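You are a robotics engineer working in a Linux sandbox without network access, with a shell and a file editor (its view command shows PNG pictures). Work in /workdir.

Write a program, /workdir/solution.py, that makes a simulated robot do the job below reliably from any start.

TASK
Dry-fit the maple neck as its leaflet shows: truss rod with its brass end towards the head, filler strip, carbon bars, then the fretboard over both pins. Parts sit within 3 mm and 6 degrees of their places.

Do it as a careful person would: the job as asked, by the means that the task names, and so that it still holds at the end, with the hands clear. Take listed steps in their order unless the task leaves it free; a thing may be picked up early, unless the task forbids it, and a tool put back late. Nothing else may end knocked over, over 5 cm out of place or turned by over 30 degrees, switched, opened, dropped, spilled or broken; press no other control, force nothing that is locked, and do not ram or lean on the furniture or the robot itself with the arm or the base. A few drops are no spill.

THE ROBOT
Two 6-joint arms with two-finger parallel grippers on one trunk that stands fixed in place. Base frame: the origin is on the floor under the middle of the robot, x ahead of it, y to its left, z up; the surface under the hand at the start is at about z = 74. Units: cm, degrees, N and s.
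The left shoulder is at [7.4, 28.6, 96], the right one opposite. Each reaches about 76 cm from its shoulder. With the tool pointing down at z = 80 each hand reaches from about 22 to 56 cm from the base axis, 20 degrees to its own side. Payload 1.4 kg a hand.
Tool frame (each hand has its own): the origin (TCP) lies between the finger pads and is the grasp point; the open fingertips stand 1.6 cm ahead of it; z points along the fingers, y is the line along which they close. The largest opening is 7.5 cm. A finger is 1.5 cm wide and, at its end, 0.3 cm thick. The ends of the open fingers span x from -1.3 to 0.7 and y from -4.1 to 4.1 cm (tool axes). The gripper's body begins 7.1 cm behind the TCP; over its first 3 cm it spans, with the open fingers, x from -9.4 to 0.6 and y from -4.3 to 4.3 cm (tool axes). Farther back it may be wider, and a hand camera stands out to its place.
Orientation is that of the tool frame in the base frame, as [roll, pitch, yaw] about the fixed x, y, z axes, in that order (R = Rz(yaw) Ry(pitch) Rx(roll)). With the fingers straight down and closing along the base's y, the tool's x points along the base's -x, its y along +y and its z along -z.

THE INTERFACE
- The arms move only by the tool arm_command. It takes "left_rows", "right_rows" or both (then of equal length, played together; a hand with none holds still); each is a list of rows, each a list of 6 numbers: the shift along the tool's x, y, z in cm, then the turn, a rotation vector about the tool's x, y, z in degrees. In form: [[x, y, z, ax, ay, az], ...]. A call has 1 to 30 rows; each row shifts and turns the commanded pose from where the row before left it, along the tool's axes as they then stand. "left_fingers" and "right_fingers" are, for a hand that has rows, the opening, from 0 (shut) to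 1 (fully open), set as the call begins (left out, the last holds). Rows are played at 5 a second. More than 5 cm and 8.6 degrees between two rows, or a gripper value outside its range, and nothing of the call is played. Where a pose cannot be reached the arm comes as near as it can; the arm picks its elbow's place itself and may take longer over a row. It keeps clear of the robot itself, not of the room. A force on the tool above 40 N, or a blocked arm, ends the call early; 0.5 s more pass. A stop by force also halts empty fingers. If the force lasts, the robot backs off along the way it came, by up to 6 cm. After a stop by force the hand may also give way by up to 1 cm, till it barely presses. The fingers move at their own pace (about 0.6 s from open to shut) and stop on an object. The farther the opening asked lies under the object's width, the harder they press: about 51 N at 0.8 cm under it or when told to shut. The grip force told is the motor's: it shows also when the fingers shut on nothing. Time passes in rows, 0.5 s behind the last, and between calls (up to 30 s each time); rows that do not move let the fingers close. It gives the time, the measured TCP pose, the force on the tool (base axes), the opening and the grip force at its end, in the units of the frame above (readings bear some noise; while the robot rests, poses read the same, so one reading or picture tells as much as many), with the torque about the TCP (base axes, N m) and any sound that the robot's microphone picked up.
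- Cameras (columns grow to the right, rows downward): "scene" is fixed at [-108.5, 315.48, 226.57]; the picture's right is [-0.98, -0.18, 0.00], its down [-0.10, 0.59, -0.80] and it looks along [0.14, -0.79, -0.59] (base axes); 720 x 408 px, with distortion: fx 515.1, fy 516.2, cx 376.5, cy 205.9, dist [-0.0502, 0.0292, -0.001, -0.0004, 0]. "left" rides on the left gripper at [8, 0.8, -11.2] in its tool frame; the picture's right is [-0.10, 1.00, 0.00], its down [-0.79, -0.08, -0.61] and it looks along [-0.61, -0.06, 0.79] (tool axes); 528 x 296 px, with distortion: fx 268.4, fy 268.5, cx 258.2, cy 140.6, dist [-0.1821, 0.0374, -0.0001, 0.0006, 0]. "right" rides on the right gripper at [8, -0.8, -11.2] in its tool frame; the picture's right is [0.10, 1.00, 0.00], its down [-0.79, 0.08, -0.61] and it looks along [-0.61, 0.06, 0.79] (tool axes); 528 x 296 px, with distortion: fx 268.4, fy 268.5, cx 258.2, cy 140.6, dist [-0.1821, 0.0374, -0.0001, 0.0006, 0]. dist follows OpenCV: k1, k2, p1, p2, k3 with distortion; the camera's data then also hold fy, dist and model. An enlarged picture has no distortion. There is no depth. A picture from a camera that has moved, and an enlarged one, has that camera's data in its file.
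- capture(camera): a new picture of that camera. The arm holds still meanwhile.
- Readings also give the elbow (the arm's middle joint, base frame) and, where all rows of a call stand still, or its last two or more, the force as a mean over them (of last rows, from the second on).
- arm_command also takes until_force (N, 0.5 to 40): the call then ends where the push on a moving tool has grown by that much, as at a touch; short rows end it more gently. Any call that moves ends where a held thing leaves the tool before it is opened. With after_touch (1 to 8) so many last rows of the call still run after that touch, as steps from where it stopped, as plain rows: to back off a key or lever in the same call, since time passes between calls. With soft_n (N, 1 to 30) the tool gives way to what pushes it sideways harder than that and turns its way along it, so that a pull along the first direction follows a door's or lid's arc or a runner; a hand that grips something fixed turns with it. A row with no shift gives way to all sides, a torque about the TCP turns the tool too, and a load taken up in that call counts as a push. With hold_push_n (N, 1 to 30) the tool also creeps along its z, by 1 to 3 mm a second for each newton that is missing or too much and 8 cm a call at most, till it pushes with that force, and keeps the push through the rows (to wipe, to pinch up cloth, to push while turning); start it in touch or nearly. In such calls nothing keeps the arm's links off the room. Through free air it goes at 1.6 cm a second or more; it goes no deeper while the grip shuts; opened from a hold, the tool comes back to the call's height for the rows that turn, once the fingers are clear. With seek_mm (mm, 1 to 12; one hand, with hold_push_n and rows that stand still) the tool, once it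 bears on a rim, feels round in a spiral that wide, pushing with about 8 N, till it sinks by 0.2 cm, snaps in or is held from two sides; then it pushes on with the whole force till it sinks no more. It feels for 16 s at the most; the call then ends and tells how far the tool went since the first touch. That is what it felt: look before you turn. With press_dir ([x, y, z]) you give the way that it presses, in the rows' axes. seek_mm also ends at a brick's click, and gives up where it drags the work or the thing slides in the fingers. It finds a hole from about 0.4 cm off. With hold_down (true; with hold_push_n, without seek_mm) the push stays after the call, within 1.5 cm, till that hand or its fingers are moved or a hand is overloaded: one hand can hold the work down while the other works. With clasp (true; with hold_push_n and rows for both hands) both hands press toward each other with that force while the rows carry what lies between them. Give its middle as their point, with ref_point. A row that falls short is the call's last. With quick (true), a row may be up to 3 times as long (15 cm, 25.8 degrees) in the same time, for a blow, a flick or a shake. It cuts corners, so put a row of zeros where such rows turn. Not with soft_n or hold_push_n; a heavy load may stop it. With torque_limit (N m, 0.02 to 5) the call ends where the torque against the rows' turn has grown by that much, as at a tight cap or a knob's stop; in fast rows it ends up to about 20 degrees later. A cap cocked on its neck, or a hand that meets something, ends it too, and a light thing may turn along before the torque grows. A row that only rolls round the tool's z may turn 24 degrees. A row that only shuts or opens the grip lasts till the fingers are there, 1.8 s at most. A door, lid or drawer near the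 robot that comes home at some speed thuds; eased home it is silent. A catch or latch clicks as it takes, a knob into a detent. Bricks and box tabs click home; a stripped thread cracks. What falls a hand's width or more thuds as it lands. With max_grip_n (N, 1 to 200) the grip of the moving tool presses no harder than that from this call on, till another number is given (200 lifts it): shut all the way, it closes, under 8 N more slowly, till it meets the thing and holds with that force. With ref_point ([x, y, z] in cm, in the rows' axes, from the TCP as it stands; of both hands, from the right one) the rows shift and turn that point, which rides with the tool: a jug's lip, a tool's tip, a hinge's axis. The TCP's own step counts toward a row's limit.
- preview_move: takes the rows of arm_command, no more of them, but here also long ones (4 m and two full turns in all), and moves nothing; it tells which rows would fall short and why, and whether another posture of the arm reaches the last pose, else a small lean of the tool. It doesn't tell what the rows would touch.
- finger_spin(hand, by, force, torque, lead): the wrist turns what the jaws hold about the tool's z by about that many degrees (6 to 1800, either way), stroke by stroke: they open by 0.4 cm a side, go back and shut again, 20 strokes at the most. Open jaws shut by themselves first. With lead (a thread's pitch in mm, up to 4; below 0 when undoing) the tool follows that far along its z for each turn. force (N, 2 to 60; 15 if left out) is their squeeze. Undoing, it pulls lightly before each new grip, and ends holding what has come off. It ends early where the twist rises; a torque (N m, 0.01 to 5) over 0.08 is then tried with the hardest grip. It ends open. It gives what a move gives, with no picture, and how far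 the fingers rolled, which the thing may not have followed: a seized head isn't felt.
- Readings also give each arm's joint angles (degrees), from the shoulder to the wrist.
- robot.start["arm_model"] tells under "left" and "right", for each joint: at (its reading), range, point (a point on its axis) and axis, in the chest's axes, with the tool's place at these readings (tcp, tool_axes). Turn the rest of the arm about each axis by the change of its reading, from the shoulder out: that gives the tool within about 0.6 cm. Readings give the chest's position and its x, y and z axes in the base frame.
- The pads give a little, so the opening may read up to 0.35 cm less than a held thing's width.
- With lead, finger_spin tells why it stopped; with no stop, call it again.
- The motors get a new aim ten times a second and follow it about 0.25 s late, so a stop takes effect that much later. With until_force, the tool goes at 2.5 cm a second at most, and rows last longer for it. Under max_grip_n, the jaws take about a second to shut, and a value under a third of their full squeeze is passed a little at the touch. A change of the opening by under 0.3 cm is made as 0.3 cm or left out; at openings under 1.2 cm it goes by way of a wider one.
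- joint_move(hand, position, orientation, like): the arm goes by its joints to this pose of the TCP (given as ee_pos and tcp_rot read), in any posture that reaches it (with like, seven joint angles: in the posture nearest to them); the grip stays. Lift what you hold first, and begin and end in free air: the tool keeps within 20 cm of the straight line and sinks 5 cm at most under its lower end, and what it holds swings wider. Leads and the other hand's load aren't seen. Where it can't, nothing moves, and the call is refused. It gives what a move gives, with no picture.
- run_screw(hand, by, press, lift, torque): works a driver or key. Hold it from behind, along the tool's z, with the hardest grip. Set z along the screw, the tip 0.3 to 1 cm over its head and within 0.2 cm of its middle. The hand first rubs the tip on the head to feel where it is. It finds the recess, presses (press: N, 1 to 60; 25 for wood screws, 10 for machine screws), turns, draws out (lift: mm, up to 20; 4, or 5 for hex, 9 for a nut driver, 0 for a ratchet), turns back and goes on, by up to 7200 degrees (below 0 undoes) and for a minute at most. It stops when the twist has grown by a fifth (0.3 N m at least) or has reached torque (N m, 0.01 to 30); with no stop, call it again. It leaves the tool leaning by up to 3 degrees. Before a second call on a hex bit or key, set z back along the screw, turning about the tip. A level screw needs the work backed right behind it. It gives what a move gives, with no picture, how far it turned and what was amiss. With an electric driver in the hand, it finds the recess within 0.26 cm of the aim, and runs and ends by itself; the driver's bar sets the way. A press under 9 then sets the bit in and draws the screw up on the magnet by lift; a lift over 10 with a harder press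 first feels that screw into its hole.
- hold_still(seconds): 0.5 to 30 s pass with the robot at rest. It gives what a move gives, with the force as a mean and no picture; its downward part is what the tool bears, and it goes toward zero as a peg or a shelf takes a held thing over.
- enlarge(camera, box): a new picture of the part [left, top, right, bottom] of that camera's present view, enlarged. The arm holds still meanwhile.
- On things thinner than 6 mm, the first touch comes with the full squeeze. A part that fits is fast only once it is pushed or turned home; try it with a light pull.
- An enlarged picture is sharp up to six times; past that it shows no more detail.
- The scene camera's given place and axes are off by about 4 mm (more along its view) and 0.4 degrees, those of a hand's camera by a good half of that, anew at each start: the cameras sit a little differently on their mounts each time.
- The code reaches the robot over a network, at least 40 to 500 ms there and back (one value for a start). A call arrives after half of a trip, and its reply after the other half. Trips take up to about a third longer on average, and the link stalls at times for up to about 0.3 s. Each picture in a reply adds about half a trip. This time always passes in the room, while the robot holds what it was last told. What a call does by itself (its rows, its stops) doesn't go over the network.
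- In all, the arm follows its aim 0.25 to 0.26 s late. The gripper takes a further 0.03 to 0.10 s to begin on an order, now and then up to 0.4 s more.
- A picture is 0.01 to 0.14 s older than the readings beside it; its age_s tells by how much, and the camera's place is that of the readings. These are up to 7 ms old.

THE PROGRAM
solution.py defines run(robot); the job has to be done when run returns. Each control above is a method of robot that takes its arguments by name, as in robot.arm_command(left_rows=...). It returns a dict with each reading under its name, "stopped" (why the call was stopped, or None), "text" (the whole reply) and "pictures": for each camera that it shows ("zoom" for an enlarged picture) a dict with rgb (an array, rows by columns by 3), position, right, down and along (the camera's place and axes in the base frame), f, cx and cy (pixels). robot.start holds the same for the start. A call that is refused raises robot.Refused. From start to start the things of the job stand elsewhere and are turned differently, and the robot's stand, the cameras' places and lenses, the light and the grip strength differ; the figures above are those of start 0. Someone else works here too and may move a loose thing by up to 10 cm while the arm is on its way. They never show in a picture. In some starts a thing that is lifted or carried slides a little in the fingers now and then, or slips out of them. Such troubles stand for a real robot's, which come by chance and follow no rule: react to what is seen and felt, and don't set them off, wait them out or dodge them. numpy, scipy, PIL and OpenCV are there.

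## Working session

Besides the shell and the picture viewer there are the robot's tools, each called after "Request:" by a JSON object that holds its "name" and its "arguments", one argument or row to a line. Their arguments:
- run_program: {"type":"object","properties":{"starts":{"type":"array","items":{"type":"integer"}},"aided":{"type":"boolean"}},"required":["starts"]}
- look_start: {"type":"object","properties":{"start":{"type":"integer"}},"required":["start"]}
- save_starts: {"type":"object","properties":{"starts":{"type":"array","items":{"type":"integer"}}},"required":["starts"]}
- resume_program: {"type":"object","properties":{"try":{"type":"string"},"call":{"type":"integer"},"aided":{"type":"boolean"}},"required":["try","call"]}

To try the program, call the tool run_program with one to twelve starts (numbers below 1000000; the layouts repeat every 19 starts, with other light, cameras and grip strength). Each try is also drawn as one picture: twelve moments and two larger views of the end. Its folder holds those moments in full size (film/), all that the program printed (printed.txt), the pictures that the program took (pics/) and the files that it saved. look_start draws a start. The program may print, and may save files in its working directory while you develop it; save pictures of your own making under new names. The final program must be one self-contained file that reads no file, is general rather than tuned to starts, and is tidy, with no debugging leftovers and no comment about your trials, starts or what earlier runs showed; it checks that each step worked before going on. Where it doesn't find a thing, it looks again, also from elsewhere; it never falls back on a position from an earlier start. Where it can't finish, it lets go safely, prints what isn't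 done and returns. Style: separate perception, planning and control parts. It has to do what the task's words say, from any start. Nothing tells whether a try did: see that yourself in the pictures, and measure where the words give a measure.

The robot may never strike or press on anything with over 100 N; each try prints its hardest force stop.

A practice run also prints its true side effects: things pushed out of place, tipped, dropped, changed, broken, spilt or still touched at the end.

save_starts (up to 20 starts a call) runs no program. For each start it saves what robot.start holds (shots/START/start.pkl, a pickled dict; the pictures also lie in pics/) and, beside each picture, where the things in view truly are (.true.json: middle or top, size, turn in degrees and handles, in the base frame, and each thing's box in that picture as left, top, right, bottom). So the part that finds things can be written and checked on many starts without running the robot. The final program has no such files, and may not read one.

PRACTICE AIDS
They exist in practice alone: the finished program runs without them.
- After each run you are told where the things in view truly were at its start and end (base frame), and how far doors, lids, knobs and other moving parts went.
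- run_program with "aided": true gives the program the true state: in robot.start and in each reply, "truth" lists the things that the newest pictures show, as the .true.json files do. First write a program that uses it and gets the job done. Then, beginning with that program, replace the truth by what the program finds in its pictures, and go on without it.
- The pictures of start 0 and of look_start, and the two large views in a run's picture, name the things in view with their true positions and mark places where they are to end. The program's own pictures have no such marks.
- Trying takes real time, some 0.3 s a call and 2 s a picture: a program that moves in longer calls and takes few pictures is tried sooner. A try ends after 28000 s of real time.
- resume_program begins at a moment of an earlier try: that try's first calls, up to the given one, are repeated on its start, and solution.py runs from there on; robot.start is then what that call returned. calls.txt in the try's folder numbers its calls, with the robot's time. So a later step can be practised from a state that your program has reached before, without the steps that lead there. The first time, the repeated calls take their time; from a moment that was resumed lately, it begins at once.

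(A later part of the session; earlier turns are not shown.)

View /workdir/v/s.png

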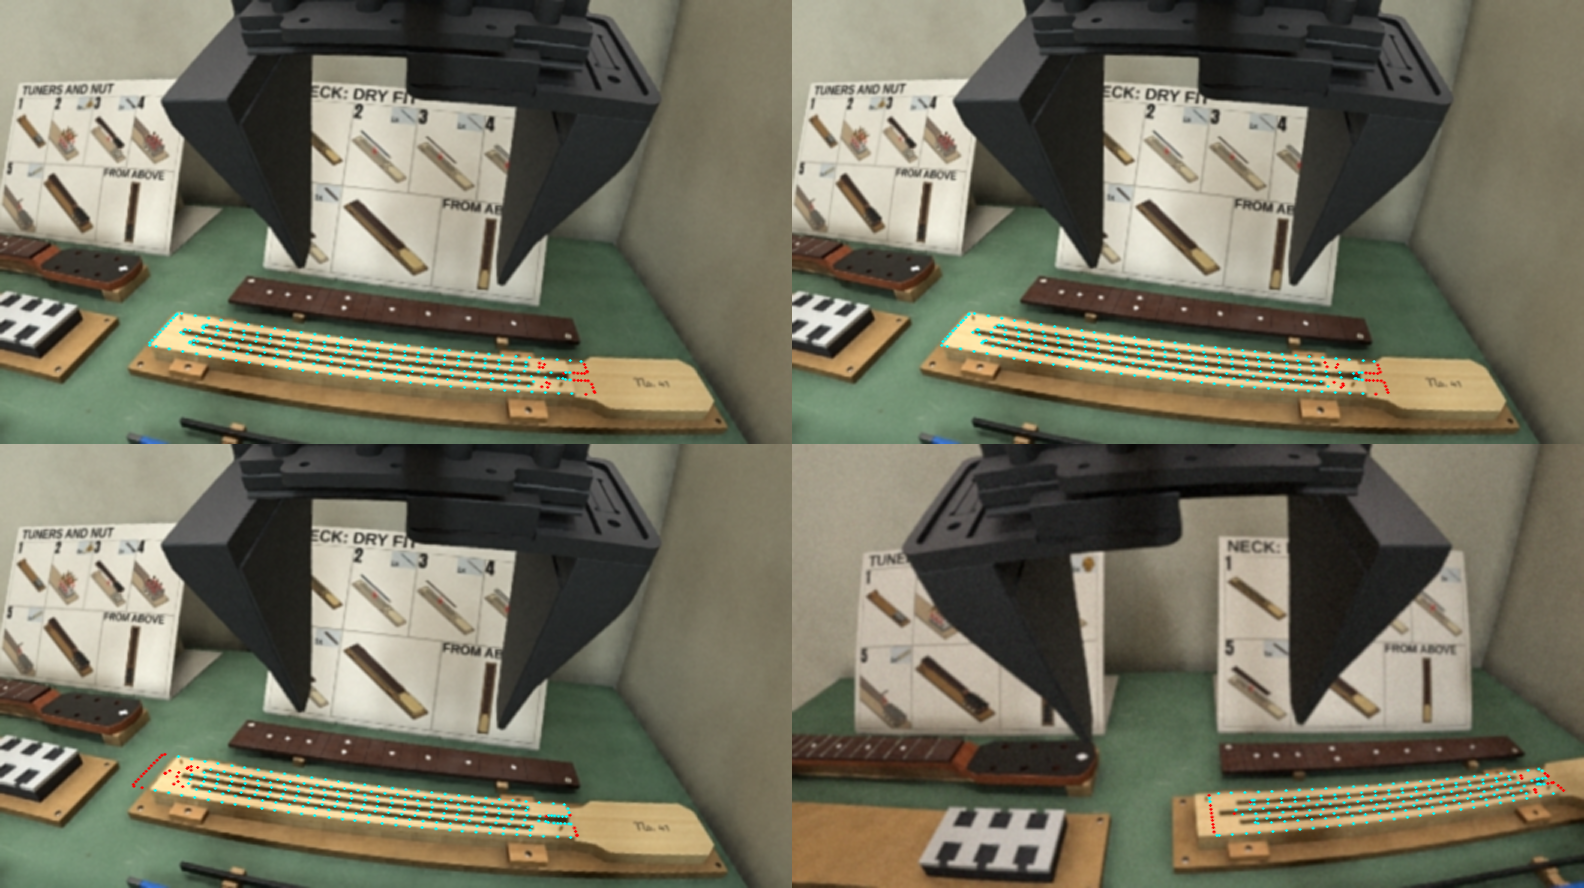

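```bash
cd /workdir && ls dev runs && wc -l dev/c*.py && cat dev/c1_geom.py dev/c2_models.py dev/c3_vision.py
```

```text
dev:
__pycache__
ba0.pkl
ba0.py
ba1.pkl
ba1.py
board0.pkl
build.py
c1_geom.py
c2_models.py
c3_vision.py
c4_belief.py
c5_find.py
c6_plan.py
c7_control.py
c8_survey.py
c9_job.py
cc.py
core.py
core_old.py
dbg.py
ed.py
err0.py
fit0.py
gp.py
harness.py
init.pkl
jc.py
kin.py
lib.py
ml.py
o1.py
o2.py
o3.py
o4.py
o5.py
o6.py
o7.py
old_job.txt
sh.py
sol_stub.py
t1.py
t2.py
t3.py
t4.py
t5.py
t6.py
t7.py
tr.py
tx.py
vis.py

runs:
002_start1
003_start0
004_start0
005_start0
006_start0
007_start0
008_start0
008_start1
008_start4
008_start5
009_start0
009_start1
009_start4
009_start5
010_start5
010_start8
010_start9
011_start5
011_start8
012_start0
012_start1
012_start4
012_start5
013_start0
013_start1
013_start4
013_start5
014_start0
014_start2
014_start4
014_start5
   195 dev/c1_geom.py
   142 dev/c2_models.py
   170 dev/c3_vision.py
   234 dev/c4_belief.py
   133 dev/c5_find.py
   185 dev/c6_plan.py
   138 dev/c7_control.py
   124 dev/c8_survey.py
   377 dev/c9_job.py
    16 dev/cc.py
  1698 dev/core.py
  1272 dev/core_old.py
  4684 total
import contextlib
import itertools

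import cv2
import numpy as np
from scipy.spatial import ConvexHull
from scipy.spatial.transform import Rotation

rad = np.radians
HANDS = ("left", "right")
X_AXIS, Y_AXIS, Z_AXIS = np.eye(3)


# ======================================================================================
# Geometry (cm and radians; poses are 4 x 4 matrices, twists are (shift, turn))
# ======================================================================================

CROSS = np.array([np.cross(np.eye(3), axis) for axis in np.eye(3)]).reshape(3, 9)


def skew(v):
    return (v @ CROSS).reshape(3, 3)


def rotation(vector):
    vector = np.asarray(vector, float)
    angle = np.linalg.norm(vector, axis=-1)[..., None, None]
    k = (vector @ CROSS).reshape(*vector.shape[:-1], 3, 3) / (angle + 1e-30)
    return np.eye(3) + np.sin(angle) * k + (1 - np.cos(angle)) * k @ k


def turn_of(matrix):
    return Rotation.from_matrix(matrix[..., :3, :3]).as_rotvec()


def pose_of(matrix, shift):
    pose = np.zeros((*np.broadcast_shapes(np.shape(matrix)[:-2], np.shape(shift)[:-1]), 4, 4))
    pose[..., :3, :3], pose[..., :3, 3], pose[..., 3, 3] = matrix, shift, 1
    return pose


def frame(shift=(0, 0, 0), turn=(0, 0, 0)):
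    return pose_of(turn if np.ndim(turn) == 2 else rotation(turn), shift)


def inverse(pose):
    matrix = np.swapaxes(pose[..., :3, :3], -1, -2)
    return pose_of(matrix, -(matrix @ pose[..., :3, 3:])[..., 0])


def apply(pose, points):
    shift = pose[:3, 3] if pose.ndim == 2 else pose[..., None, :3, 3]
    return np.asarray(points, float) @ np.swapaxes(pose[..., :3, :3], -1, -2) + shift


def turned_about(point, matrix):
    return pose_of(matrix, point - matrix @ point)


def adjoint(pose):
    """Maps a twist in the pose's own axes to a twist about the base's origin."""
    r = pose[:3, :3]
    return np.block([[r, skew(pose[:3, 3]) @ r], [np.zeros((3, 3)), r]])


def unit(v):
    return v / (np.linalg.norm(v, axis=-1, keepdims=True) + 1e-12)


def heading(pose):
    return np.arctan2(pose[1, 0], pose[0, 0])


class Hull:
    """A convex solid."""

    def __init__(self, corners):
        self.corners = np.asarray(corners, float)
        planes = ConvexHull(self.corners).equations
        self.planes = planes[np.unique(planes.round(5), axis=0, return_index=True)[1]]

    def blocks(self, eye, points, margin):
        """Which lines of sight from eye to the points pass within margin of the solid."""
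        start = self.planes[:, :3] @ eye + self.planes[:, 3] - margin
        rate = (points - eye) @ self.planes[:, :3].T
        at = -start / np.where(np.abs(rate) < 1e-9, 1e-9, rate)
        enter = np.where(rate < 0, at, 0).max(axis=1)
        leave = np.where(rate >= 0, at, 1).min(axis=1)
        return np.maximum(enter, 0) < np.minimum(leave, 1)

    def distance(self, points):
        """A lower bound of the points' distance; negative inside."""
        return (points @ self.planes[:, :3].T + self.planes[:, 3]).max(axis=-1)


def box(xs, ys, zs):
    return Hull([(x, y, z) for x in xs for y in ys for z in zs])


class Chain:
    """Forward and inverse kinematics of one arm. Postures and poses may come in arrays of any shape."""

    MOVING = [0, 1, 3, 4, 5, 6]
    LEVEL = rad([0, 0, 90, 0, 90, 0])  # the upper arm stands upright, and the forearm and the tool point ahead
    MASSES = np.array([0, 1.47, 0.98, 0.46, 0.4, 0.8])
    HAND_BALLS = np.array([(-4.5, 0, -14, 4.5), (-4.5, -3.5, -8.5, 5), (-4.5, 3.5, -8.5, 5), (3, 0, -12.5, 3),
                           (8, 0, -12, 3.2), (-1.2, -3.3, -2.5, 2.8), (-1.2, 3.3, -2.5, 2.8), (0, -3, 0.5, 1.5),
                           (0, 3, 0.5, 1.5)])

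    def __init__(self, start, hand):
        model = start["arm_model"][hand]
        chest = frame(start["chest position"], Rotation.from_matrix(np.transpose(start["chest axes"])).as_matrix())
        self.low, self.high = (rad(model["range"])[self.MOVING] + rad([3, -3])).T
        self.low[2] = max(self.low[2], rad(24))  # the elbow stays on one side of its straight position
        self.home = rad(model["at"])[self.MOVING]
        self.points = apply(chest, model["point"])[self.MOVING]
        self.axes = unit(np.array(model["axis"])[self.MOVING]) @ chest[:3, :3].T
        self.tool = chest @ frame(model["tcp"], Rotation.from_matrix(np.transpose(model["tool_axes"])).as_matrix())
        self.tool, self.points, self.axes = self.links(self.LEVEL)
        self.home = self.LEVEL

    def links(self, q):
        """The tool's pose, and a point and the direction of each joint's axis."""
        turns = rotation((q - self.home)[..., None] * self.axes)
        pose, points, axes = np.broadcast_to(np.eye(4), (*q.shape[:-1], 4, 4)), [], []
        for joint, (point, axis) in enumerate(zip(self.points, self.axes)):
            points.append(pose[..., :3, :3] @ point + pose[..., :3, 3])
            axes.append(pose[..., :3, :3] @ axis)
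            pose = pose @ turned_about(point, turns[..., joint, :, :])
        return pose @ self.tool, np.stack(points, axis=-2), np.stack(axes, axis=-2)

    def forward(self, q):
        return self.links(q)[0]

    def twists(self, q):
        """The tool's twist, about the base's origin, for each joint."""
        _, points, axes = self.links(q)
        return np.c_[np.cross(points, axes), axes].T

    def inverse(self, tool):
        """The posture for a tool pose, in closed form; NaN where the arm is too short."""
        p, axes = self.points, self.axes
        wrist = p[5] + (p[4] - p[5]) @ axes[5] * axes[5]
        upper, fore, last = (complex(*(b - a)[::2]) for a, b in ((p[1], p[2]), (p[2], p[3]), (p[3], wrist)))
        goal = tool[..., :3, :3] @ apply(inverse(self.tool), wrist) + tool[..., :3, 3] - p[0]
        yaw = np.arctan2(goal[..., 1], goal[..., 0])
        turn = rotation(-yaw[..., None] * Z_AXIS) @ tool[..., :3, :3]
        pitch, swing = np.arctan2(turn[..., 2, 2], turn[..., 0, 2]), np.arcsin(np.clip(turn[..., 1, 2], -1, 1))
        reach = (np.hypot(goal[..., 0], goal[..., 1]) + 1j * goal[..., 2] - complex(*(p[1] - p[0])[::2])
                 - last * np.exp(1j * pitch))
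        cosine = (abs(reach) ** 2 - abs(upper) ** 2 - abs(fore) ** 2) / (2 * abs(upper * fore))
        bend = np.arccos(np.where(np.abs(cosine) <= 1, cosine, np.nan))
        elbow = bend + np.angle(fore / upper)
        shoulder = np.angle((upper + fore * np.exp(-1j * elbow)) * np.conj(reach))
        roll = np.arctan2(turn[..., 1, 0], turn[..., 1, 1])
        signs = np.sign([axes[0, 2], 1, 1, 1, axes[4, 2], axes[5, 0]])
        angles = np.stack([yaw, shoulder, elbow, -pitch - shoulder - elbow, swing, roll], axis=-1)
        return self.LEVEL + signs * ((angles + np.pi) % (2 * np.pi) - np.pi)

    def room(self, q):
        """How far each joint is from its nearer limit; negative beyond it."""
        return np.nan_to_num(np.minimum(q - self.low, self.high - q), nan=-1)

    def weight_torques(self, q):
        tool, p, axes = self.links(q)
        centres = np.concatenate([(p[..., :-1, :] + p[..., 1:, :]) / 2, (2 * p[..., 5:, :] + tool[..., None, :3, 3]) / 3], -2)
        carried = np.triu(np.tile(self.MASSES, (6, 1)))
        levers = carried @ centres - carried.sum(axis=1)[:, None] * p
        return (axes * np.cross(levers, -0.0981 * Z_AXIS)).sum(axis=-1)

    def balls(self, q):
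        """Spheres (x, y, z, radius) that enclose the arm (the first twelve), its gripper and its camera."""
        tool, p, _ = self.links(q)
        along = np.r_[np.linspace(1, 3, 11), 4]
        links = np.maximum(1 - np.abs(along[:, None] - np.arange(6)), 0) @ p
        centres = np.concatenate([links, apply(tool, self.HAND_BALLS[:, :3])], axis=-2)
        radii = np.broadcast_to(np.r_[[4.5] * 12, self.HAND_BALLS[:, 3]], centres.shape[:-1])
        return np.concatenate([centres, radii[..., None]], axis=-1)


def clearance(balls, others):
    """The least gap between each set of spheres and the other spheres."""
    others = others.reshape(-1, 4)
    squares = (balls[..., None, :3] ** 2).sum(axis=-1) + (others[:, :3] ** 2).sum(axis=1) - 2 * balls[..., :3] @ others[:, :3].T
    return (np.sqrt(np.abs(squares)) - balls[..., 3:] - others[:, 3]).min(axis=(-2, -1))


def pointing_down(facing, lean=0.0, roll=0.0):
    """A tool orientation: the camera faces this heading, the fingers lean toward it and roll round it."""
    turns = [rotation(np.multiply.outer(*pair)) for pair in ((facing, Z_AXIS), (roll, X_AXIS), (lean, -Y_AXIS))]
    return turns[0] @ turns[1] @ turns[2] @ np.diag([-1.0, 1, -1])


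def raised(pose, height):
    return frame(height * Z_AXIS) @ pose


# ======================================================================================
# Models of the things. The neck, the board and each strip have their own frame:
# x toward the head, z up, the origin on the top face.
# ======================================================================================

TABLE_Z = 74.0
REST_HEIGHT = 1.2       # the rests hold the parts this far over the table
NECK_HEIGHT = 3.4       # the neck's top face over the table
NECK_LENGTH = 46.0
SIDE_CHANNEL_Y = 1.38
PINS = np.array([(-21.8, 1.9, 0.0), (21.5, -1.5, 0.0)])  # at the heel and at the head
PIN_HEIGHT = 0.62
SLEEVE_X, NUT_X = -1.1, 20.55  # the middles of the truss rod's blue sleeve and of its brass end
DOTS = [(14.57, 0), (8.63, 0), (3.34, 0), (-1.37, 0), (-7.5, 1.1), (-7.5, -1.1), (-12.64, 0), (-15.6, 0), (-18.24, 0)]
TIP_Z = 1.6             # the fingertips ahead of the TCP
TIP_X = (-0.5, 0.6)     # the span of their flat end
FULL_GAP = 7.5

# How the colour (red, green, blue) changes across an edge, toward its left.
ANY_STEP, BRIGHTER, BLUER, YELLOWER = np.array([(0, 0, 0), (0.4, 0.5, 0.1), (-0.7, 0, 0.7), (0.6, 0, -0.6)])


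class Shape:
    """The edges of a rigid thing that show in pictures, and the solids that hide what lies behind."""

    def __init__(self, tolerance, solids=(), finest=np.inf):
        self.tolerance = tolerance  # how far the real edges may lie from these
        self.finest = finest        # edges this close to each other have to show apart
        self.solids = list(solids)
        self.points, self.along, self.inward, self.step = np.zeros((4, 0, 3))
        self.faces = np.zeros((0, 2, 3))
        self.edge, self.long = np.zeros(0, int), np.zeros(0, bool)

    def add(self, points, along, faces, step, long):
        count = len(points)
        along = np.broadcast_to(along, (count, 3))
        self.points = np.r_[self.points, points]
        self.along = np.r_[self.along, along]
        self.inward = np.r_[self.inward, np.cross(faces[0], along)]
        self.faces = np.r_[self.faces, np.broadcast_to(faces, (count, 2, 3))]
        self.edge = np.r_[self.edge, np.full(count, self.edge.max(initial=-1) + 1)]
        self.step = np.r_[self.step, np.tile(step, (count, 1))]
        self.long = np.r_[self.long, np.full(count, long)]

    def line(self, a, b, faces=(Z_AXIS, Z_AXIS), step=ANY_STEP):
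        """An edge between two faces, of which the first lies on its left."""
        a, b = np.array(a, float), np.array(b, float)
        length = np.linalg.norm(b - a)
        gap = min(0.25 * length, 0.25)
        steps = np.linspace(gap, length - gap, max(3, int(length / 0.12)))
        self.add(a + np.outer(steps / length, b - a), (b - a) / length, faces, step, length > 8)

    def rim(self, corners):
        """The border of a bright top face, which lies on the left of the way round."""
        for a, b in zip(corners, corners[1:] + corners[:1]):
            self.line((*a, 0), (*b, 0), step=BRIGHTER)

    def ring(self, centre, radius, bright_inside):
        angles = np.linspace(0, 2 * np.pi, 12, endpoint=False)
        outward = np.c_[np.cos(angles), np.sin(angles), 0 * angles]
        self.add((*centre[:2], 0) + radius * outward, np.cross(Z_AXIS, outward) * (1 if bright_inside else -1),
                 (Z_AXIS, Z_AXIS), BRIGHTER, False)

    def slab(self, corners, height):
        """All edges of a flat solid whose top face has these corners, counterclockwise."""
        top = np.array([(*corner, 0.0) for corner in corners])
        down = -height * Z_AXIS
        sides = np.cross(unit(np.roll(top, -1, axis=0) - top), Z_AXIS)
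        for a, b, side, side_before in zip(top, np.roll(top, -1, axis=0), sides, np.roll(sides, 1, axis=0)):
            self.line(a, b, (Z_AXIS, side))
            self.line(a + down, b + down, (side, -Z_AXIS))
            self.line(a, a + down, (side, side_before))
        self.solids.append(Hull(np.r_[top, top + down]))


def rectangle(x0, x1, half_width, y=0.0):
    return [(x0, y - half_width), (x1, y - half_width), (x1, y + half_width), (x0, y + half_width)]


def neck_shape():
    outline = [(23, 2.35), (-23, 3.0), (-23, -3.0), (23, -2.35)]
    shape = Shape(0.008, [Hull([(x, y, z) for x, y in outline for z in (-0.06, -NECK_HEIGHT)])], 0.62)
    slot = [(23, -0.52), (20.4, -0.52), (20.4, -0.36), (-20.6, -0.36), (-20.6, 0.36), (20.4, 0.36), (20.4, 0.52),
            (23, 0.52)]
    shape.rim(outline + slot)
    for y in (-SIDE_CHANNEL_Y, SIDE_CHANNEL_Y):
        shape.rim(rectangle(-18.6, 18.6, 0.31, y)[::-1])
    return shape


def strip_shape(length, width, height):
    shape = Shape(0.025)
    shape.slab(rectangle(-length / 2, length / 2, width / 2), height)
    return shape


def rod_shape():
    shape = Shape(0.03, [box((19.45, 21.65), (-0.4, 0.4), (-0.9, -0.05))])
    shape.slab(rectangle(-21.65, 19.42, 0.31), 0.95)
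    for x, step in ((-20.15, BLUER), (17.95, -BLUER), (19.47, YELLOWER)):  # steel, blue sleeve, steel, brass
        shape.line((x, 0.31, 0), (x, -0.31, 0), step=step)
        shape.line((x, -0.31, 0), (x, -0.31, -0.95), (-Y_AXIS, -Y_AXIS), step)
        shape.line((x, 0.31, -0.95), (x, 0.31, 0), (Y_AXIS, Y_AXIS), step)
    return shape


def board_shape():
    shape = Shape(0.015)
    shape.slab([(23, 2.3), (-23, 2.95), (-23, -2.95), (23, -2.3)], 0.6)
    for dot in DOTS:
        shape.ring(dot, 0.305, True)
    for hole in PINS:
        shape.ring(hole, 0.38, True)
        shape.ring(hole, 0.205, False)
    return shape


def fingertip_shape():
    """The outline of the fully open fingers' ends, as the hand's own camera sees it."""
    shape = Shape(0.008)
    for side in (-1, 1):
        for a, b in (((-0.45, 0, 1.6), (0.5, 0, 1.6)), ((-0.65, 0, 1.48), (-1.95, 0, -0.08)),
                     ((0.6, 0.29, 1.5), (0.6, 0.6, -0.2)), ((0.6, 0.02, 1.6), (0.6, 0.2, 1.6))):
            a, b = ((x, side * (y + 3.785), z) for x, y, z in (a, b))
            shape.line(a, b, (-Z_AXIS, X_AXIS))
    return shape


def finger_solids(side):
    """One finger in the tool's axes, as it stands with the gripper shut."""
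    sections = [(TIP_Z, TIP_X[0], 0.28), (-0.5, -2.3, 0.75), (-4.0, -5.2, 2.3), (-7.1, -9.4, 2.4)]
    return [Hull([(x, side * y, z) for z, back, thick in pair for x in (back, 0.6) for y in (0, thick)])
            for pair in zip(sections, sections[1:])]


FINGERS = {side: finger_solids(side) for side in (-1, 1)}
BEAM_FRONT = 15.7  # the trunk's beam carries the arms, and reaches this far over the table
BEAM = box((-15, BEAM_FRONT), (-41.5, 41.5), (79.5, 86.6))
TRUNK = [box((-15, 16.5), (-42, 42), (74, 88)), box((0, 12), (-35, 35), (74, 99)), box((-5, 5), (-5, 5), (74, 140))]
GRIPPER_BODY = box((-9.6, 0.8), (-4.6, 4.6), (-13.0, -6.7))


# ======================================================================================
# Perception 1: fitting a shape's edges to a picture
# ======================================================================================

class Picture:
    def __init__(self, data):
        self.rgb = cv2.GaussianBlur(np.asarray(data["rgb"], np.float32), (0, 0), 0.7)
        self.size = np.array(self.rgb.shape[1::-1])
        self.focal = np.array([data["f"], data.get("fy") or data["f"]])
        self.centre = np.array([data["cx"], data["cy"]]) - 0.5
        self.dist = data.get("dist")
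        axes = np.transpose([data["right"], data["down"], data["along"]])
        self.told_pose = frame(data["position"], Rotation.from_matrix(axes).as_matrix())

    def project(self, points):
        """Pixels of points in the camera's axes; far outside the picture for points out of view."""
        xy = points[..., :2] / np.maximum(points[..., 2:], 1e-3)
        r2 = (xy ** 2).sum(axis=-1, keepdims=True)
        if self.dist is not None:
            k1, k2, p1, p2, k3 = self.dist
            r = np.minimum(r2, 3.0)
            skewed = 2 * xy * (xy @ [[p2], [p1]]) + r * [p2, p1]
            xy = xy * (1 + r * (k1 + r * (k2 + r * k3))) + skewed
        return np.where((r2 < 3.0) & (points[..., 2:] > 1), xy * self.focal + self.centre, -1e4)

    def contains(self, pixels, border=0):
        return ((pixels >= border) & (pixels <= self.size - 1 - border)).all(axis=-1)

    def colours(self, pixels):
        flat = pixels.reshape(-1, 2).astype(np.float32)
        grid = np.r_[flat, np.zeros((-len(flat) % 500 + 500, 2), np.float32)].reshape(-1, 500, 2)
        found = cv2.remap(self.rgb, grid, None, cv2.INTER_LINEAR, borderMode=cv2.BORDER_REPLICATE)
        return found.reshape(-1, 3)[:len(flat)].reshape(*pixels.shape[:-1], 3)


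class EdgeSamples:
    """Spaced points of a shape's visible edges, with the colour steps found across each of them."""

    STEP = 0.5  # pixels between the places tried across an edge

    def __init__(self, picture, shape, pose, hidden):
        """pose is the shape's in the camera's axes; hidden tells which points in these axes are covered."""
        points = apply(pose, shape.points)
        pixels = picture.project(points)
        facing = np.einsum("nfk,nk->nf", shape.faces @ pose[:3, :3].T, -unit(points)).max(axis=1) > 0.08
        slant = np.abs((np.cross(shape.along, shape.inward) @ pose[:3, :3].T * unit(points)).sum(axis=1))
        resolved = shape.finest * (slant + 1e-9) * picture.focal[0] > 1.6 * points[:, 2]
        index = np.flatnonzero(facing & resolved & picture.contains(pixels, 4))
        walked = np.cumsum(np.minimum(np.linalg.norm(np.diff(pixels[index], axis=0, prepend=0), axis=1), 20))
        spacing = np.where(shape.long[index], 9, 2.5)
        index = index[(np.diff(walked // spacing, prepend=-1) != 0) | (np.diff(shape.edge[index], prepend=-1) != 0)]
        index = index[~hidden(points[index])]

        self.picture, self.shape, self.index, self.count = picture, shape, index, len(index)
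        self.pixels, self.long = pixels[index], shape.long[index]
        self.tangents = unit(self.pixels_at(pose, 0.01 * shape.along[index]) - self.pixels)
        self.normals = self.tangents @ [[0, 1], [-1, 0]]
        inward = self.pixels_at(pose, 0.01 * shape.inward[index]) - self.pixels
        self.normals *= np.where((inward * self.normals).sum(axis=1) < 0, -1, 1)[:, None]
        self.rates = self.rates_at(pose)
        # The points of one edge err together, so a long edge counts as a few independent points only.
        company = np.bincount(shape.edge[index], minlength=1)[shape.edge[index]]
        self.share = np.minimum(1, np.where(self.long, 4, 2) / np.maximum(company, 1))
        self.error = np.hypot(0.3, shape.tolerance * picture.focal[0] / points[index, 2])

    def pixels_at(self, pose, shift=0):
        return self.picture.project(apply(pose, self.shape.points[self.index] + shift))

    def offsets_at(self, pose):
        return ((self.pixels_at(pose) - self.pixels) * self.normals).sum(axis=1)

    def rates_at(self, pose):
        """How far each point moves across its edge, in pixels, for a twist in the shape's axes."""
        here = self.offsets_at(pose)
        slope = np.transpose([((self.pixels_at(pose, 1e-3 * axis) - self.pixels) * self.normals).sum(axis=1) - here
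                              for axis in np.eye(3)]) / 1e-3
        return np.c_[slope, np.cross(self.shape.points[self.index], slope)]

    def scan(self, reach):
        """Finds the steps within reach pixels: their strength (0 to 1) and exact offset for each place tried."""
        half = int(reach / self.STEP) + 3
        self.places = np.arange(-half, half + 1) * self.STEP
        lines = self.pixels[:, None] + self.places[:, None] * self.normals[:, None]
        sideways = (self.tangents * np.where(self.long, 2.0, 0.6)[:, None])[:, None]
        profile = sum(self.picture.colours(lines + k * sideways) for k in (-1, 0, 1)) / 3
        change = np.gradient(profile, self.STEP, axis=1)
        step = self.shape.step[self.index, None]
        slope = np.where(step.any(axis=2), (change * step).sum(axis=2), np.sqrt((change ** 2).mean(axis=2)))
        before, after = np.roll(slope, 1, axis=1), np.roll(slope, -1, axis=1)
        peak = (slope >= before) & (slope > after) & (slope > 1.2) & self.picture.contains(lines, 1)
        peak[:, [0, -1]] = False
        contrast = np.maximum(slope, 0) / (profile.mean(axis=2) + 25)
        self.strength = peak * contrast ** 2 / (contrast ** 2 + 0.05 ** 2)
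        self.exact = self.places + peak * self.STEP * (before - after) / 2 / np.minimum(before + after - 2 * slope, -1e-6)

    def pull(self, width):
        """Tables for each place: how much edge lies within about width pixels, and where."""
        kernel = np.exp(-0.5 * ((self.places[:, None] - self.places) / width) ** 2)
        amount = self.strength @ kernel
        return amount, (self.strength * self.exact) @ kernel / (amount + 1e-9)

    def look_up(self, table, offsets):
        columns = np.clip(np.rint((offsets - self.places[0]) / self.STEP).astype(int), 0, len(self.places) - 1)
        return table[np.arange(self.count), columns]

    def information(self, weights, rates=None):
        rates = self.rates if rates is None else rates
        return rates.T @ (rates * (weights * self.share / self.error ** 2)[:, None])

    def best_twist(self, mean, spread, starts, reach):
        """Draws each start to the edges near it, and gives the twist that then fits best."""
        self.scan(reach)
        twists, prior = starts, np.linalg.inv(spread)
        squares = (self.rates[:, :, None] * self.rates[:, None, :]).reshape(-1, 36)
        finest = max(0.8, np.median(self.error))
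        for width in np.geomspace(max(finest, min(reach / 6, 4)), finest, 3):
            amount, target = self.pull(width)
            for _ in range(3):
                offsets = twists @ self.rates.T
                near = self.look_up(amount, offsets)
                weights = near / (near + 0.25) * np.sqrt(self.share) / width ** 2
                normal = (weights @ squares).reshape(-1, 6, 6) + prior
                drawn = (weights * self.look_up(target, offsets)) @ self.rates + prior @ mean
                twists = np.linalg.solve(normal, drawn[..., None])[..., 0]
        fit = np.minimum(self.look_up(amount, twists @ self.rates.T), 1) @ np.sqrt(self.share)
        return twists[np.argmax(fit - 0.25 * (((twists - mean) @ prior) * (twists - mean)).sum(axis=1))]

    def match(self):
        """Pairs each point with the step that lies on it, if there is one."""
        self.scan(3 * self.error.max() + 1)
        closeness = self.strength * np.exp(-0.5 * (self.exact / (0.5 + self.error[:, None])) ** 2)
        rows, columns = np.arange(self.count), closeness.argmax(axis=1)
        self.found, self.weights = self.exact[rows, columns], closeness[rows, columns]
        self.quality, self.end_quality = self.matched(self.index >= 0), self.matched(~self.long)
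        self.evidence = np.sqrt(self.share) @ (np.minimum(1, 2.5 * self.weights) - 0.6)

    def matched(self, chosen):
        """The share of these points that lie on a step; NaN if they are too few to tell."""
        if chosen.sum() < 8:
            return np.nan
        return np.average(np.minimum(1, 2.5 * self.weights[chosen]), weights=np.sqrt(self.share[chosen]))


def fit_shape(picture, shape, pose, spread, hidden):
    """The shape's pose that fits the picture best, near pose (spread: covariance of a twist), and its matches."""
    random = np.random.default_rng(0)
    best, open_spread = pose, spread
    for _ in range(4):
        samples = EdgeSamples(picture, shape, best, hidden)
        if samples.count < 8:
            return None, None
        doubt = np.sqrt(((samples.rates @ open_spread) * samples.rates).sum(axis=1))
        reach = np.clip(3 * np.percentile(doubt, 95) + 2, 4, 70)
        starts = random.multivariate_normal(np.zeros(6), 1.5 * open_spread, int(np.clip(12 * reach - 40, 4, 400)))
        starts[0] = 0
        back = inverse(best) @ pose
        twist = samples.best_twist(np.r_[back[:3, 3], turn_of(back)], spread, starts, reach)
        best = best @ frame(twist[:3], twist[3:])
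        if reach < 6:
            break
        # The long edges are now in place; what they leave open is searched again.
        open_spread = np.linalg.inv(np.linalg.inv(open_spread) + 0.02 * samples.information(samples.long)
                                    + 1e-3 * samples.information(~samples.long))
    samples = EdgeSamples(picture, shape, best, hidden)
    if samples.count < 8:
        return None, None
    samples.match()
    return best, samples
```

```bash
cd /workdir && cat dev/c4_belief.py dev/c5_find.py
```

```text
# ======================================================================================
# Perception 2: one estimate (a Kalman filter) of the arms' errors and the things' poses
# ======================================================================================

ABSENT, SIDES, WHOLE = range(3)  # what a picture shows of a thing: nothing, its long edges, or an end too


class Body:
    """A rigid thing. Its pose is anchor, in its holder's tool axes or the base's, changed by a twist of the state."""

    def __init__(self, name, kind, shape, size=(0, 0, 0), seat=(0, 0, 0), depth=0.0, balance=0.0):
        self.name, self.kind, self.shape = name, kind, shape
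        self.length, self.width, self.height = size
        self.seat = np.array(seat, float)  # where its origin belongs, in the neck's axes
        self.depth = depth                 # how far the fingertips reach down its sides
        self.balance = balance             # the x of its centre of mass
        self.anchor, self.holder, self.slot = None, None, None
        self.fitted = False

    def axis(self, count=15):
        return np.linspace(-0.5, 0.5, count)[:, None] * self.length * X_AXIS


class ArmState:
    """What the robot reports of one arm, and where its errors lie in the state."""

    SIZE = 30

    def __init__(self, start, hand, first):
        self.hand, self.chain = hand, Chain(start, hand)
        self.offsets, self.sag, self.play, self.slack, self.mount = (
            slice(k, k + 6) for k in range(first, first + self.SIZE, 6))
        self.side = np.zeros(6)  # the way that each joint last turned
        self.read(start)
        self.picture = self.lens = Picture(start["pictures"][hand])
        self.told_mount = inverse(self.told) @ self.picture.told_pose
        self.tips = Body("fingertips", "fingertips", fingertip_shape())
        self.tips.anchor, self.tips.holder = np.eye(4), hand

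    def read(self, reply):
        turn = Rotation.from_euler("xyz", reply[self.hand + "_tcp_rot"], degrees=True).as_matrix()
        self.told = frame(reply[self.hand + "_ee_pos"], turn)
        self.motors = rad(reply[self.hand + "_joint angles"])[Chain.MOVING]
        self.gap = reply[self.hand + "_finger_gap"]


class Belief:
    OFFSET = rad([2.0, 1.5, 1.5, 3.0, 3.0, 3.0])        # joint zero errors
    SAG = rad([0.0, 0.17, 0.1, 0.3, 0.5, 0.0])          # bending for each N m of weight
    SAG_DOUBT = rad([0.01, 0.15, 0.2, 0.5, 1.0, 0.3])
    SLACK = rad([0.2, 0, 0, 0, 0.03, 0.03])             # how far a link stays behind its motor
    SLACK_DOUBT = rad([0.08, 0.01, 0.01, 0.01, 0.08, 0.08])
    PLAY = rad([0.13, 0.08, 0.1, 0.15, 0.15, 0.18])     # the part that changes from move to move
    MOUNT = np.r_[[0.2] * 3, rad([0.3] * 3)]

    def __init__(self, start, bodies):
        self.arms = {hand: ArmState(start, hand, ArmState.SIZE * k) for k, hand in enumerate(HANDS)}
        self.bodies = bodies
        for k, body in enumerate(bodies):
            body.slot = slice(2 * ArmState.SIZE + 6 * k, 2 * ArmState.SIZE + 6 * k + 6)
        self.state = np.zeros(bodies[-1].slot.stop)
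        self.spread = np.eye(len(self.state))
        for arm in self.arms.values():
            self.state[arm.sag], self.state[arm.slack] = self.SAG, self.SLACK
            for slot, doubt in ((arm.offsets, self.OFFSET), (arm.sag, self.SAG_DOUBT), (arm.play, self.PLAY),
                                (arm.slack, self.SLACK_DOUBT), (arm.mount, self.MOUNT)):
                self.spread[slot, slot] = np.diag(doubt ** 2)

    # ---- the arms

    def read(self, reply):
        for arm in self.arms.values():
            before = arm.motors
            arm.read(reply)
            self.shake(arm.hand, np.exp(-np.abs(arm.motors - before).max() / rad(3)))

    def shake(self, hand, kept, scale=1):
        """Keeps only this share of what is known of the arm's play."""
        play = self.arms[hand].play
        self.state[play] *= kept
        self.spread[play] *= kept
        self.spread[:, play] *= kept
        self.spread[play, play] += np.diag((1 - kept ** 2) * (scale * self.PLAY) ** 2)

    def joints(self, hand):
        """The arm's posture: the motors' readings without the slack."""
        arm = self.arms[hand]
        return arm.motors - self.state[arm.slack] * arm.side

    def true_joints(self, hand, joints=None):
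        arm = self.arms[hand]
        joints = self.joints(hand) if joints is None else joints
        return joints + self.state[arm.offsets] + self.state[arm.play] + self.state[arm.sag] * arm.chain.weight_torques(joints)

    def tool(self, hand):
        arm = self.arms[hand]
        true, read = arm.chain.forward(np.array([self.true_joints(hand), arm.motors]))
        return true @ inverse(read) @ arm.told

    def mount(self, hand):
        arm = self.arms[hand]
        return arm.told_mount @ frame(*self.state[arm.mount].reshape(2, 3))

    def camera(self, hand):
        return self.tool(hand) @ self.mount(hand)

    def tool_rates(self, hand):
        """The twist of the tool, about the base's origin, for each entry of the state."""
        arm = self.arms[hand]
        rates, twists = np.zeros((6, len(self.state))), arm.chain.twists(self.true_joints(hand))
        rates[:, arm.offsets] = rates[:, arm.play] = twists
        rates[:, arm.sag] = twists * arm.chain.weight_torques(arm.motors)
        rates[:, arm.slack] = -twists * arm.side
        return rates

    # ---- the things

    def local(self, body):
        return body.anchor @ frame(*self.state[body.slot].reshape(2, 3)) if body.slot else body.anchor

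    def pose(self, body):
        return self.tool(body.holder) @ self.local(body) if body.holder else self.local(body)

    def body_rates(self, body):
        rates = self.tool_rates(body.holder) if body.holder else np.zeros((6, len(self.state)))
        if body.slot:
            rates[:, body.slot] += adjoint(self.pose(body))
        return rates

    def in_fingers(self, hand, body):
        return -0.3 < self.arms[hand].gap - body.width < 0.3 + 0.1 * body.width

    def put(self, body, pose, doubt):
        """Forgets what was known of the body; it is now thought to lie at pose."""
        body.anchor, body.holder = pose, None
        self.state[body.slot] = self.spread[body.slot] = self.spread[:, body.slot] = 0
        self.loosen(body, doubt)

    def loosen(self, body, doubt):
        """The body may have moved by about so many cm along and degrees round its own axes."""
        self.spread[body.slot, body.slot] += np.diag(np.r_[doubt[:3], rad(doubt[3:])] ** 2 + 1e-10)

    def hand_over(self, body, holder):
        """From now on the body moves with this hand, or (None) stays where it is."""
        pose, rates = self.pose(body), self.body_rates(body)
        change = np.eye(len(self.state))
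        change[body.slot] = adjoint(inverse(pose)) @ (rates - self.tool_rates(holder) if holder else rates)
        self.spread = change @ self.spread @ change.T
        body.anchor, body.holder = inverse(self.tool(holder)) @ pose if holder else pose, holder
        self.state[body.slot] = 0

    def learn(self, rates, surprise, doubt):
        """Takes in a measurement that is linear in the state."""
        gain = self.spread @ rates.T @ np.linalg.inv(rates @ self.spread @ rates.T + np.diag(np.square(doubt)))
        self.state = self.state + gain @ surprise
        self.spread = self.spread - gain @ rates @ self.spread

    # ---- pictures

    def take(self, hand, data):
        arm = self.arms[hand]
        arm.picture = Picture(data)
        arm.told = arm.picture.told_pose @ inverse(arm.told_mount)
        return arm.picture

    def hider(self, hand, bodies=()):
        """A test of which points, in the axes of this hand's camera, are covered by the robot or by these things."""
        camera = self.camera(hand)
        solids = [(self.pose(body), solid, 0.03) for body in bodies for solid in body.shape.solids]
        solids.append((np.eye(4), BEAM, 0.5))
        for arm in self.arms.values():
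            tool, margin = self.tool(arm.hand), 0.15 if arm.hand == hand else 0.4
            solids.append((tool, GRIPPER_BODY, margin))
            solids += [(tool @ frame(side * arm.gap / 2 * Y_AXIS), solid, margin)
                       for side in FINGERS for solid in FINGERS[side]]
        solids = [(inverse(pose) @ camera, solid, margin) for pose, solid, margin in solids]

        balls = np.concatenate([arm.chain.balls(self.true_joints(arm.hand))[:12 if arm.hand == hand else 17]
                                for arm in self.arms.values()])
        centres = apply(inverse(camera), balls[:, :3])

        def hidden(points):
            nearest = np.clip(unit(points) @ centres.T, 0, np.linalg.norm(points, axis=1, keepdims=True))
            by_arms = ((centres ** 2).sum(axis=1) - 2 * nearest * (unit(points) @ centres.T) + nearest ** 2 < balls[:, 3] ** 2)
            by_solids = [solid.blocks(pose[:3, 3], apply(pose, points), margin) for pose, solid, margin in solids]
            return by_arms.any(axis=1) | np.any(by_solids, axis=0)
        return hidden

    def relative(self, hand, body):
        """The body's pose in the camera's axes, and its twist there for each entry of the state."""
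        pose, camera = self.pose(body), self.camera(hand)
        rates = self.body_rates(body) - self.tool_rates(hand)
        rates[:, self.arms[hand].mount] -= adjoint(camera)
        return inverse(camera) @ pose, adjoint(inverse(pose)) @ rates

    def match(self, hand, body, slide=0.0):
        """Seeks the body's edges in the hand's last picture, as far out as it is in doubt."""
        pose, rates = self.relative(hand, body)
        spread = rates @ self.spread @ rates.T + np.diag([slide ** 2, 0, 0, 0, 0, 0]) + 1e-9 * np.eye(6)
        others = [other for other in self.bodies if other is not body and other.anchor is not None and not other.fitted]
        hidden = self.hider(hand, others) if body.slot else lambda points: np.zeros(len(points), bool)
        return fit_shape(self.arms[hand].picture, body.shape, pose, spread, hidden)[1]

    def absorb(self, hand, body, samples):
        """Corrects the estimate by matched edges."""
        before = self.state
        for round_ in range(5):
            pose, rates = self.relative(hand, body)
            miss = samples.found - samples.offsets_at(pose)
            weights = samples.weights / (1 + (miss / (2 * samples.error)) ** 2) if round_ > 1 else samples.weights
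            moves = samples.rates_at(pose)
            information = samples.information(weights, moves)
            wanted = moves.T @ (weights * samples.share / samples.error ** 2 * miss)
            gain = self.spread @ rates.T @ np.linalg.inv(np.eye(6) + information @ rates @ self.spread @ rates.T)
            self.state = before + gain @ (wanted + information @ rates @ (self.state - before))
        self.spread = self.spread - gain @ information @ rates @ self.spread
        self.spread = (self.spread + self.spread.T) / 2

    def observe(self, hand, body, enough):
        """Fits the body in the hand's last picture, and tells what of it is there; None if it is out of view."""
        samples = self.match(hand, body)
        if samples is None:
            return None
        if samples.quality < enough:
            return ABSENT
        if body.kind != "neck" and samples.end_quality < 0.4:
            slid = self.match(hand, body, 1.0)
            if slid is not None and slid.quality >= enough and slid.end_quality > 0.5:
                self.loosen(body, (1.0, 0, 0, 0, 0, 0))
                samples = slid
        self.absorb(hand, body, samples)
        return WHOLE if samples.end_quality >= 0.4 else SIDES


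# ======================================================================================
# Perception 3: finding the things in a view from above, made from the pictures
# ======================================================================================

class TopView:
    """Log colours of the table as seen from above, for things at a given height. Rows go along y, columns along x."""

    CELL = 0.23
    CORNER = np.array([5.0, -72.0])
    SHAPE = (628, 348)

    def __init__(self, height):
        rows, columns = np.indices(self.SHAPE)
        self.points = np.dstack([self.CORNER + self.CELL * np.dstack([columns, rows]), np.full(self.SHAPE, height)])
        self.colour = np.zeros((*self.SHAPE, 3), np.float32)
        self.detail = np.zeros(self.SHAPE, np.float32)

    def add(self, picture, camera, hidden):
        """Each place keeps the colour of the picture that shows it in most detail."""
        points = apply(inverse(camera), self.points)
        pixels = picture.project(points)
        coarse = points[2::4, 2::4]
        covered = hidden(coarse.reshape(-1, 3)).reshape(coarse.shape[:2])
        covered = cv2.resize(covered.astype(np.float32), self.SHAPE[::-1]) > 0
        detail = picture.focal[0] * (camera[2, 3] - self.points[0, 0, 2]) / (points ** 2).sum(axis=2)
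        detail *= picture.contains(pixels, 1) & ~covered & (detail > 2.6)
        colour = np.log(picture.colours(pixels) + 10)
        green = (detail > 0) & (colour[..., 1] > colour[..., 0] - 0.02) & (colour @ [0.5, -1, 0.5] < -0.1)
        if green.sum() > 500:
            colour -= np.median(colour[green], axis=0)  # relative to the table, so that the light's tint drops out
            better = detail > self.detail
            self.colour[better], self.detail[better] = colour[better], detail[better]

    def colours_at(self, pose, points):
        cells = np.rint((apply(pose, points)[:, 1::-1] - self.CORNER[::-1]) / self.CELL).astype(int)
        return self.colour[tuple(np.clip(cells, 0, np.subtract(self.SHAPE, 1)).T)]

    def sweep(self, pattern, length, count):
        """The best places for a long straight thing, as (score, pose); pattern rates its cross-section from 0 to 1."""
        seen = (self.detail > 0).astype(np.float32)
        if not seen.any():
            return []
        centre, radius = cv2.minEnclosingCircle(cv2.convexHull(cv2.findNonZero(seen)))
        size, cells = 2 * int(radius) + 41, int(length / self.CELL) | 1
        found = []
        for angle in rad(np.arange(0, 180, 1.5)):
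            turn = rotation(angle * Z_AXIS)[:2, :2]
            warp = np.c_[turn, centre - turn @ [size // 2, size // 2]]
            values, known = (cv2.warpAffine(layer, warp, (size, size), flags=cv2.INTER_LINEAR | cv2.WARP_INVERSE_MAP)
                             for layer in (self.colour, seen))
            rating = np.clip(pattern(*cv2.split(cv2.blur(values, (5, 1)))), 0, 1)
            rating = (cv2.dilate(rating, np.ones((3, 1))) - 0.4) * (cv2.erode(known, np.ones((7, 5))) > 0.99)
            inner, outer = (cv2.boxFilter(rating, -1, (n, 1), normalize=False) for n in (cells, cells + 16))
            score = cv2.blur((2 * inner - outer) / (0.6 * cells), (3, 3))
            for _ in range(count):
                _, top, _, (column, row) = cv2.minMaxLoc(score)
                score[max(row - 7, 0):row + 8] = -1
                place = self.CORNER + self.CELL * warp @ [column, row, 1]
                found.append((top, frame((*place, self.points[0, 0, 2]), angle * Z_AXIS)))
        best = []
        for score, pose in sorted(found, key=lambda item: -item[0]):
            if score > 0.15 and len(best) < count and not any(overlap(pose, other, length) for _, other in best):
                best.append((score, pose))
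        return best


def overlap(pose, other, length):
    """Whether two long things would lie along one another."""
    points = apply(inverse(other) @ pose, np.linspace(-0.5, 0.5, 21)[:, None] * length * X_AXIS)
    return ((np.abs(points[:, 1]) < 1.1) & (np.abs(points[:, 0]) < length / 2)).mean() > 0.3


def reversed_pose(pose):
    return pose @ frame(turn=np.pi * Z_AXIS)


def aside(layer, cells):
    return np.roll(layer, cells, axis=0)


def ridge(layer, cells=5):
    return layer - np.maximum(aside(layer, cells), aside(layer, -cells))


def neck_pattern(red, green, blue):
    """Three dark channels between four bright lands."""
    groove = ridge(-(red + green) / 2, 3)
    return np.minimum(groove, np.minimum(aside(groove, 6), aside(groove, -6))) / 0.15


def rod_pattern(red, green, blue):
    return np.minimum(ridge(blue - red), blue - red - 0.15) / 0.25


def filler_pattern(red, green, blue):
    return np.minimum(ridge(red - green), red - green - 0.25) / 0.2


def bar_pattern(red, green, blue):
    """Black, or grey where it mirrors the light, and not the shaded side of something coloured."""
    colour = cv2.dilate(np.maximum(red - green - 0.5, blue - red - 0.45), np.ones((5, 1)))
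    return np.minimum(np.maximum(ridge(-green) / 0.25, ridge(blue - green) / 0.09), -colour / 0.08)


def board_pattern(red, green, blue):
    tint = (red + blue) / 2 - green
    inside = np.minimum(aside(tint, 8), aside(tint, -8))
    return np.minimum(inside - np.maximum(aside(tint, 16), aside(tint, -16)) + 0.04, inside - 0.12) / 0.12


def candidates(view, kind, ahead=X_AXIS):
    """The poses at which a thing of this kind may lie, the likeliest first. It points ahead unless it shows otherwise."""
    pattern, length, count, least = {
        "neck": (neck_pattern, 37.2, 2, 0.15), "rod": (rod_pattern, 38.1, 2, 0.4), "filler": (filler_pattern, 40.6, 3, 0.4),
        "bar": (bar_pattern, 37.0, 6, 0.4), "board": (board_pattern, NECK_LENGTH, 2, 0.35)}[kind]
    poses = [pose if pose[:3, 0] @ ahead > 0 else reversed_pose(pose)
             for score, pose in view.sweep(pattern, length, count) if score > least]
    patch = np.array([(x, y, 0) for x in (-0.3, 0, 0.3) for y in (-0.3, 0, 0.3)])

    def brass(pose):
        return np.sort(view.colours_at(pose, 2 * patch + (NUT_X - SLEEVE_X) * X_AXIS) @ YELLOWER)[-3:].mean()

    def dots(pose):
        return np.mean([view.colours_at(pose, patch + (*dot, 0))[:, 2].max() for dot in DOTS])

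    if kind == "rod":
        poses = [reversed_pose(pose) if brass(reversed_pose(pose)) > brass(pose) + 0.2 else pose for pose in poses]
        return [pose @ frame(-SLEEVE_X * X_AXIS) for pose in poses]
    if kind == "board":
        return [max(pose, reversed_pose(pose), key=dots) for pose in poses]
    return poses
```

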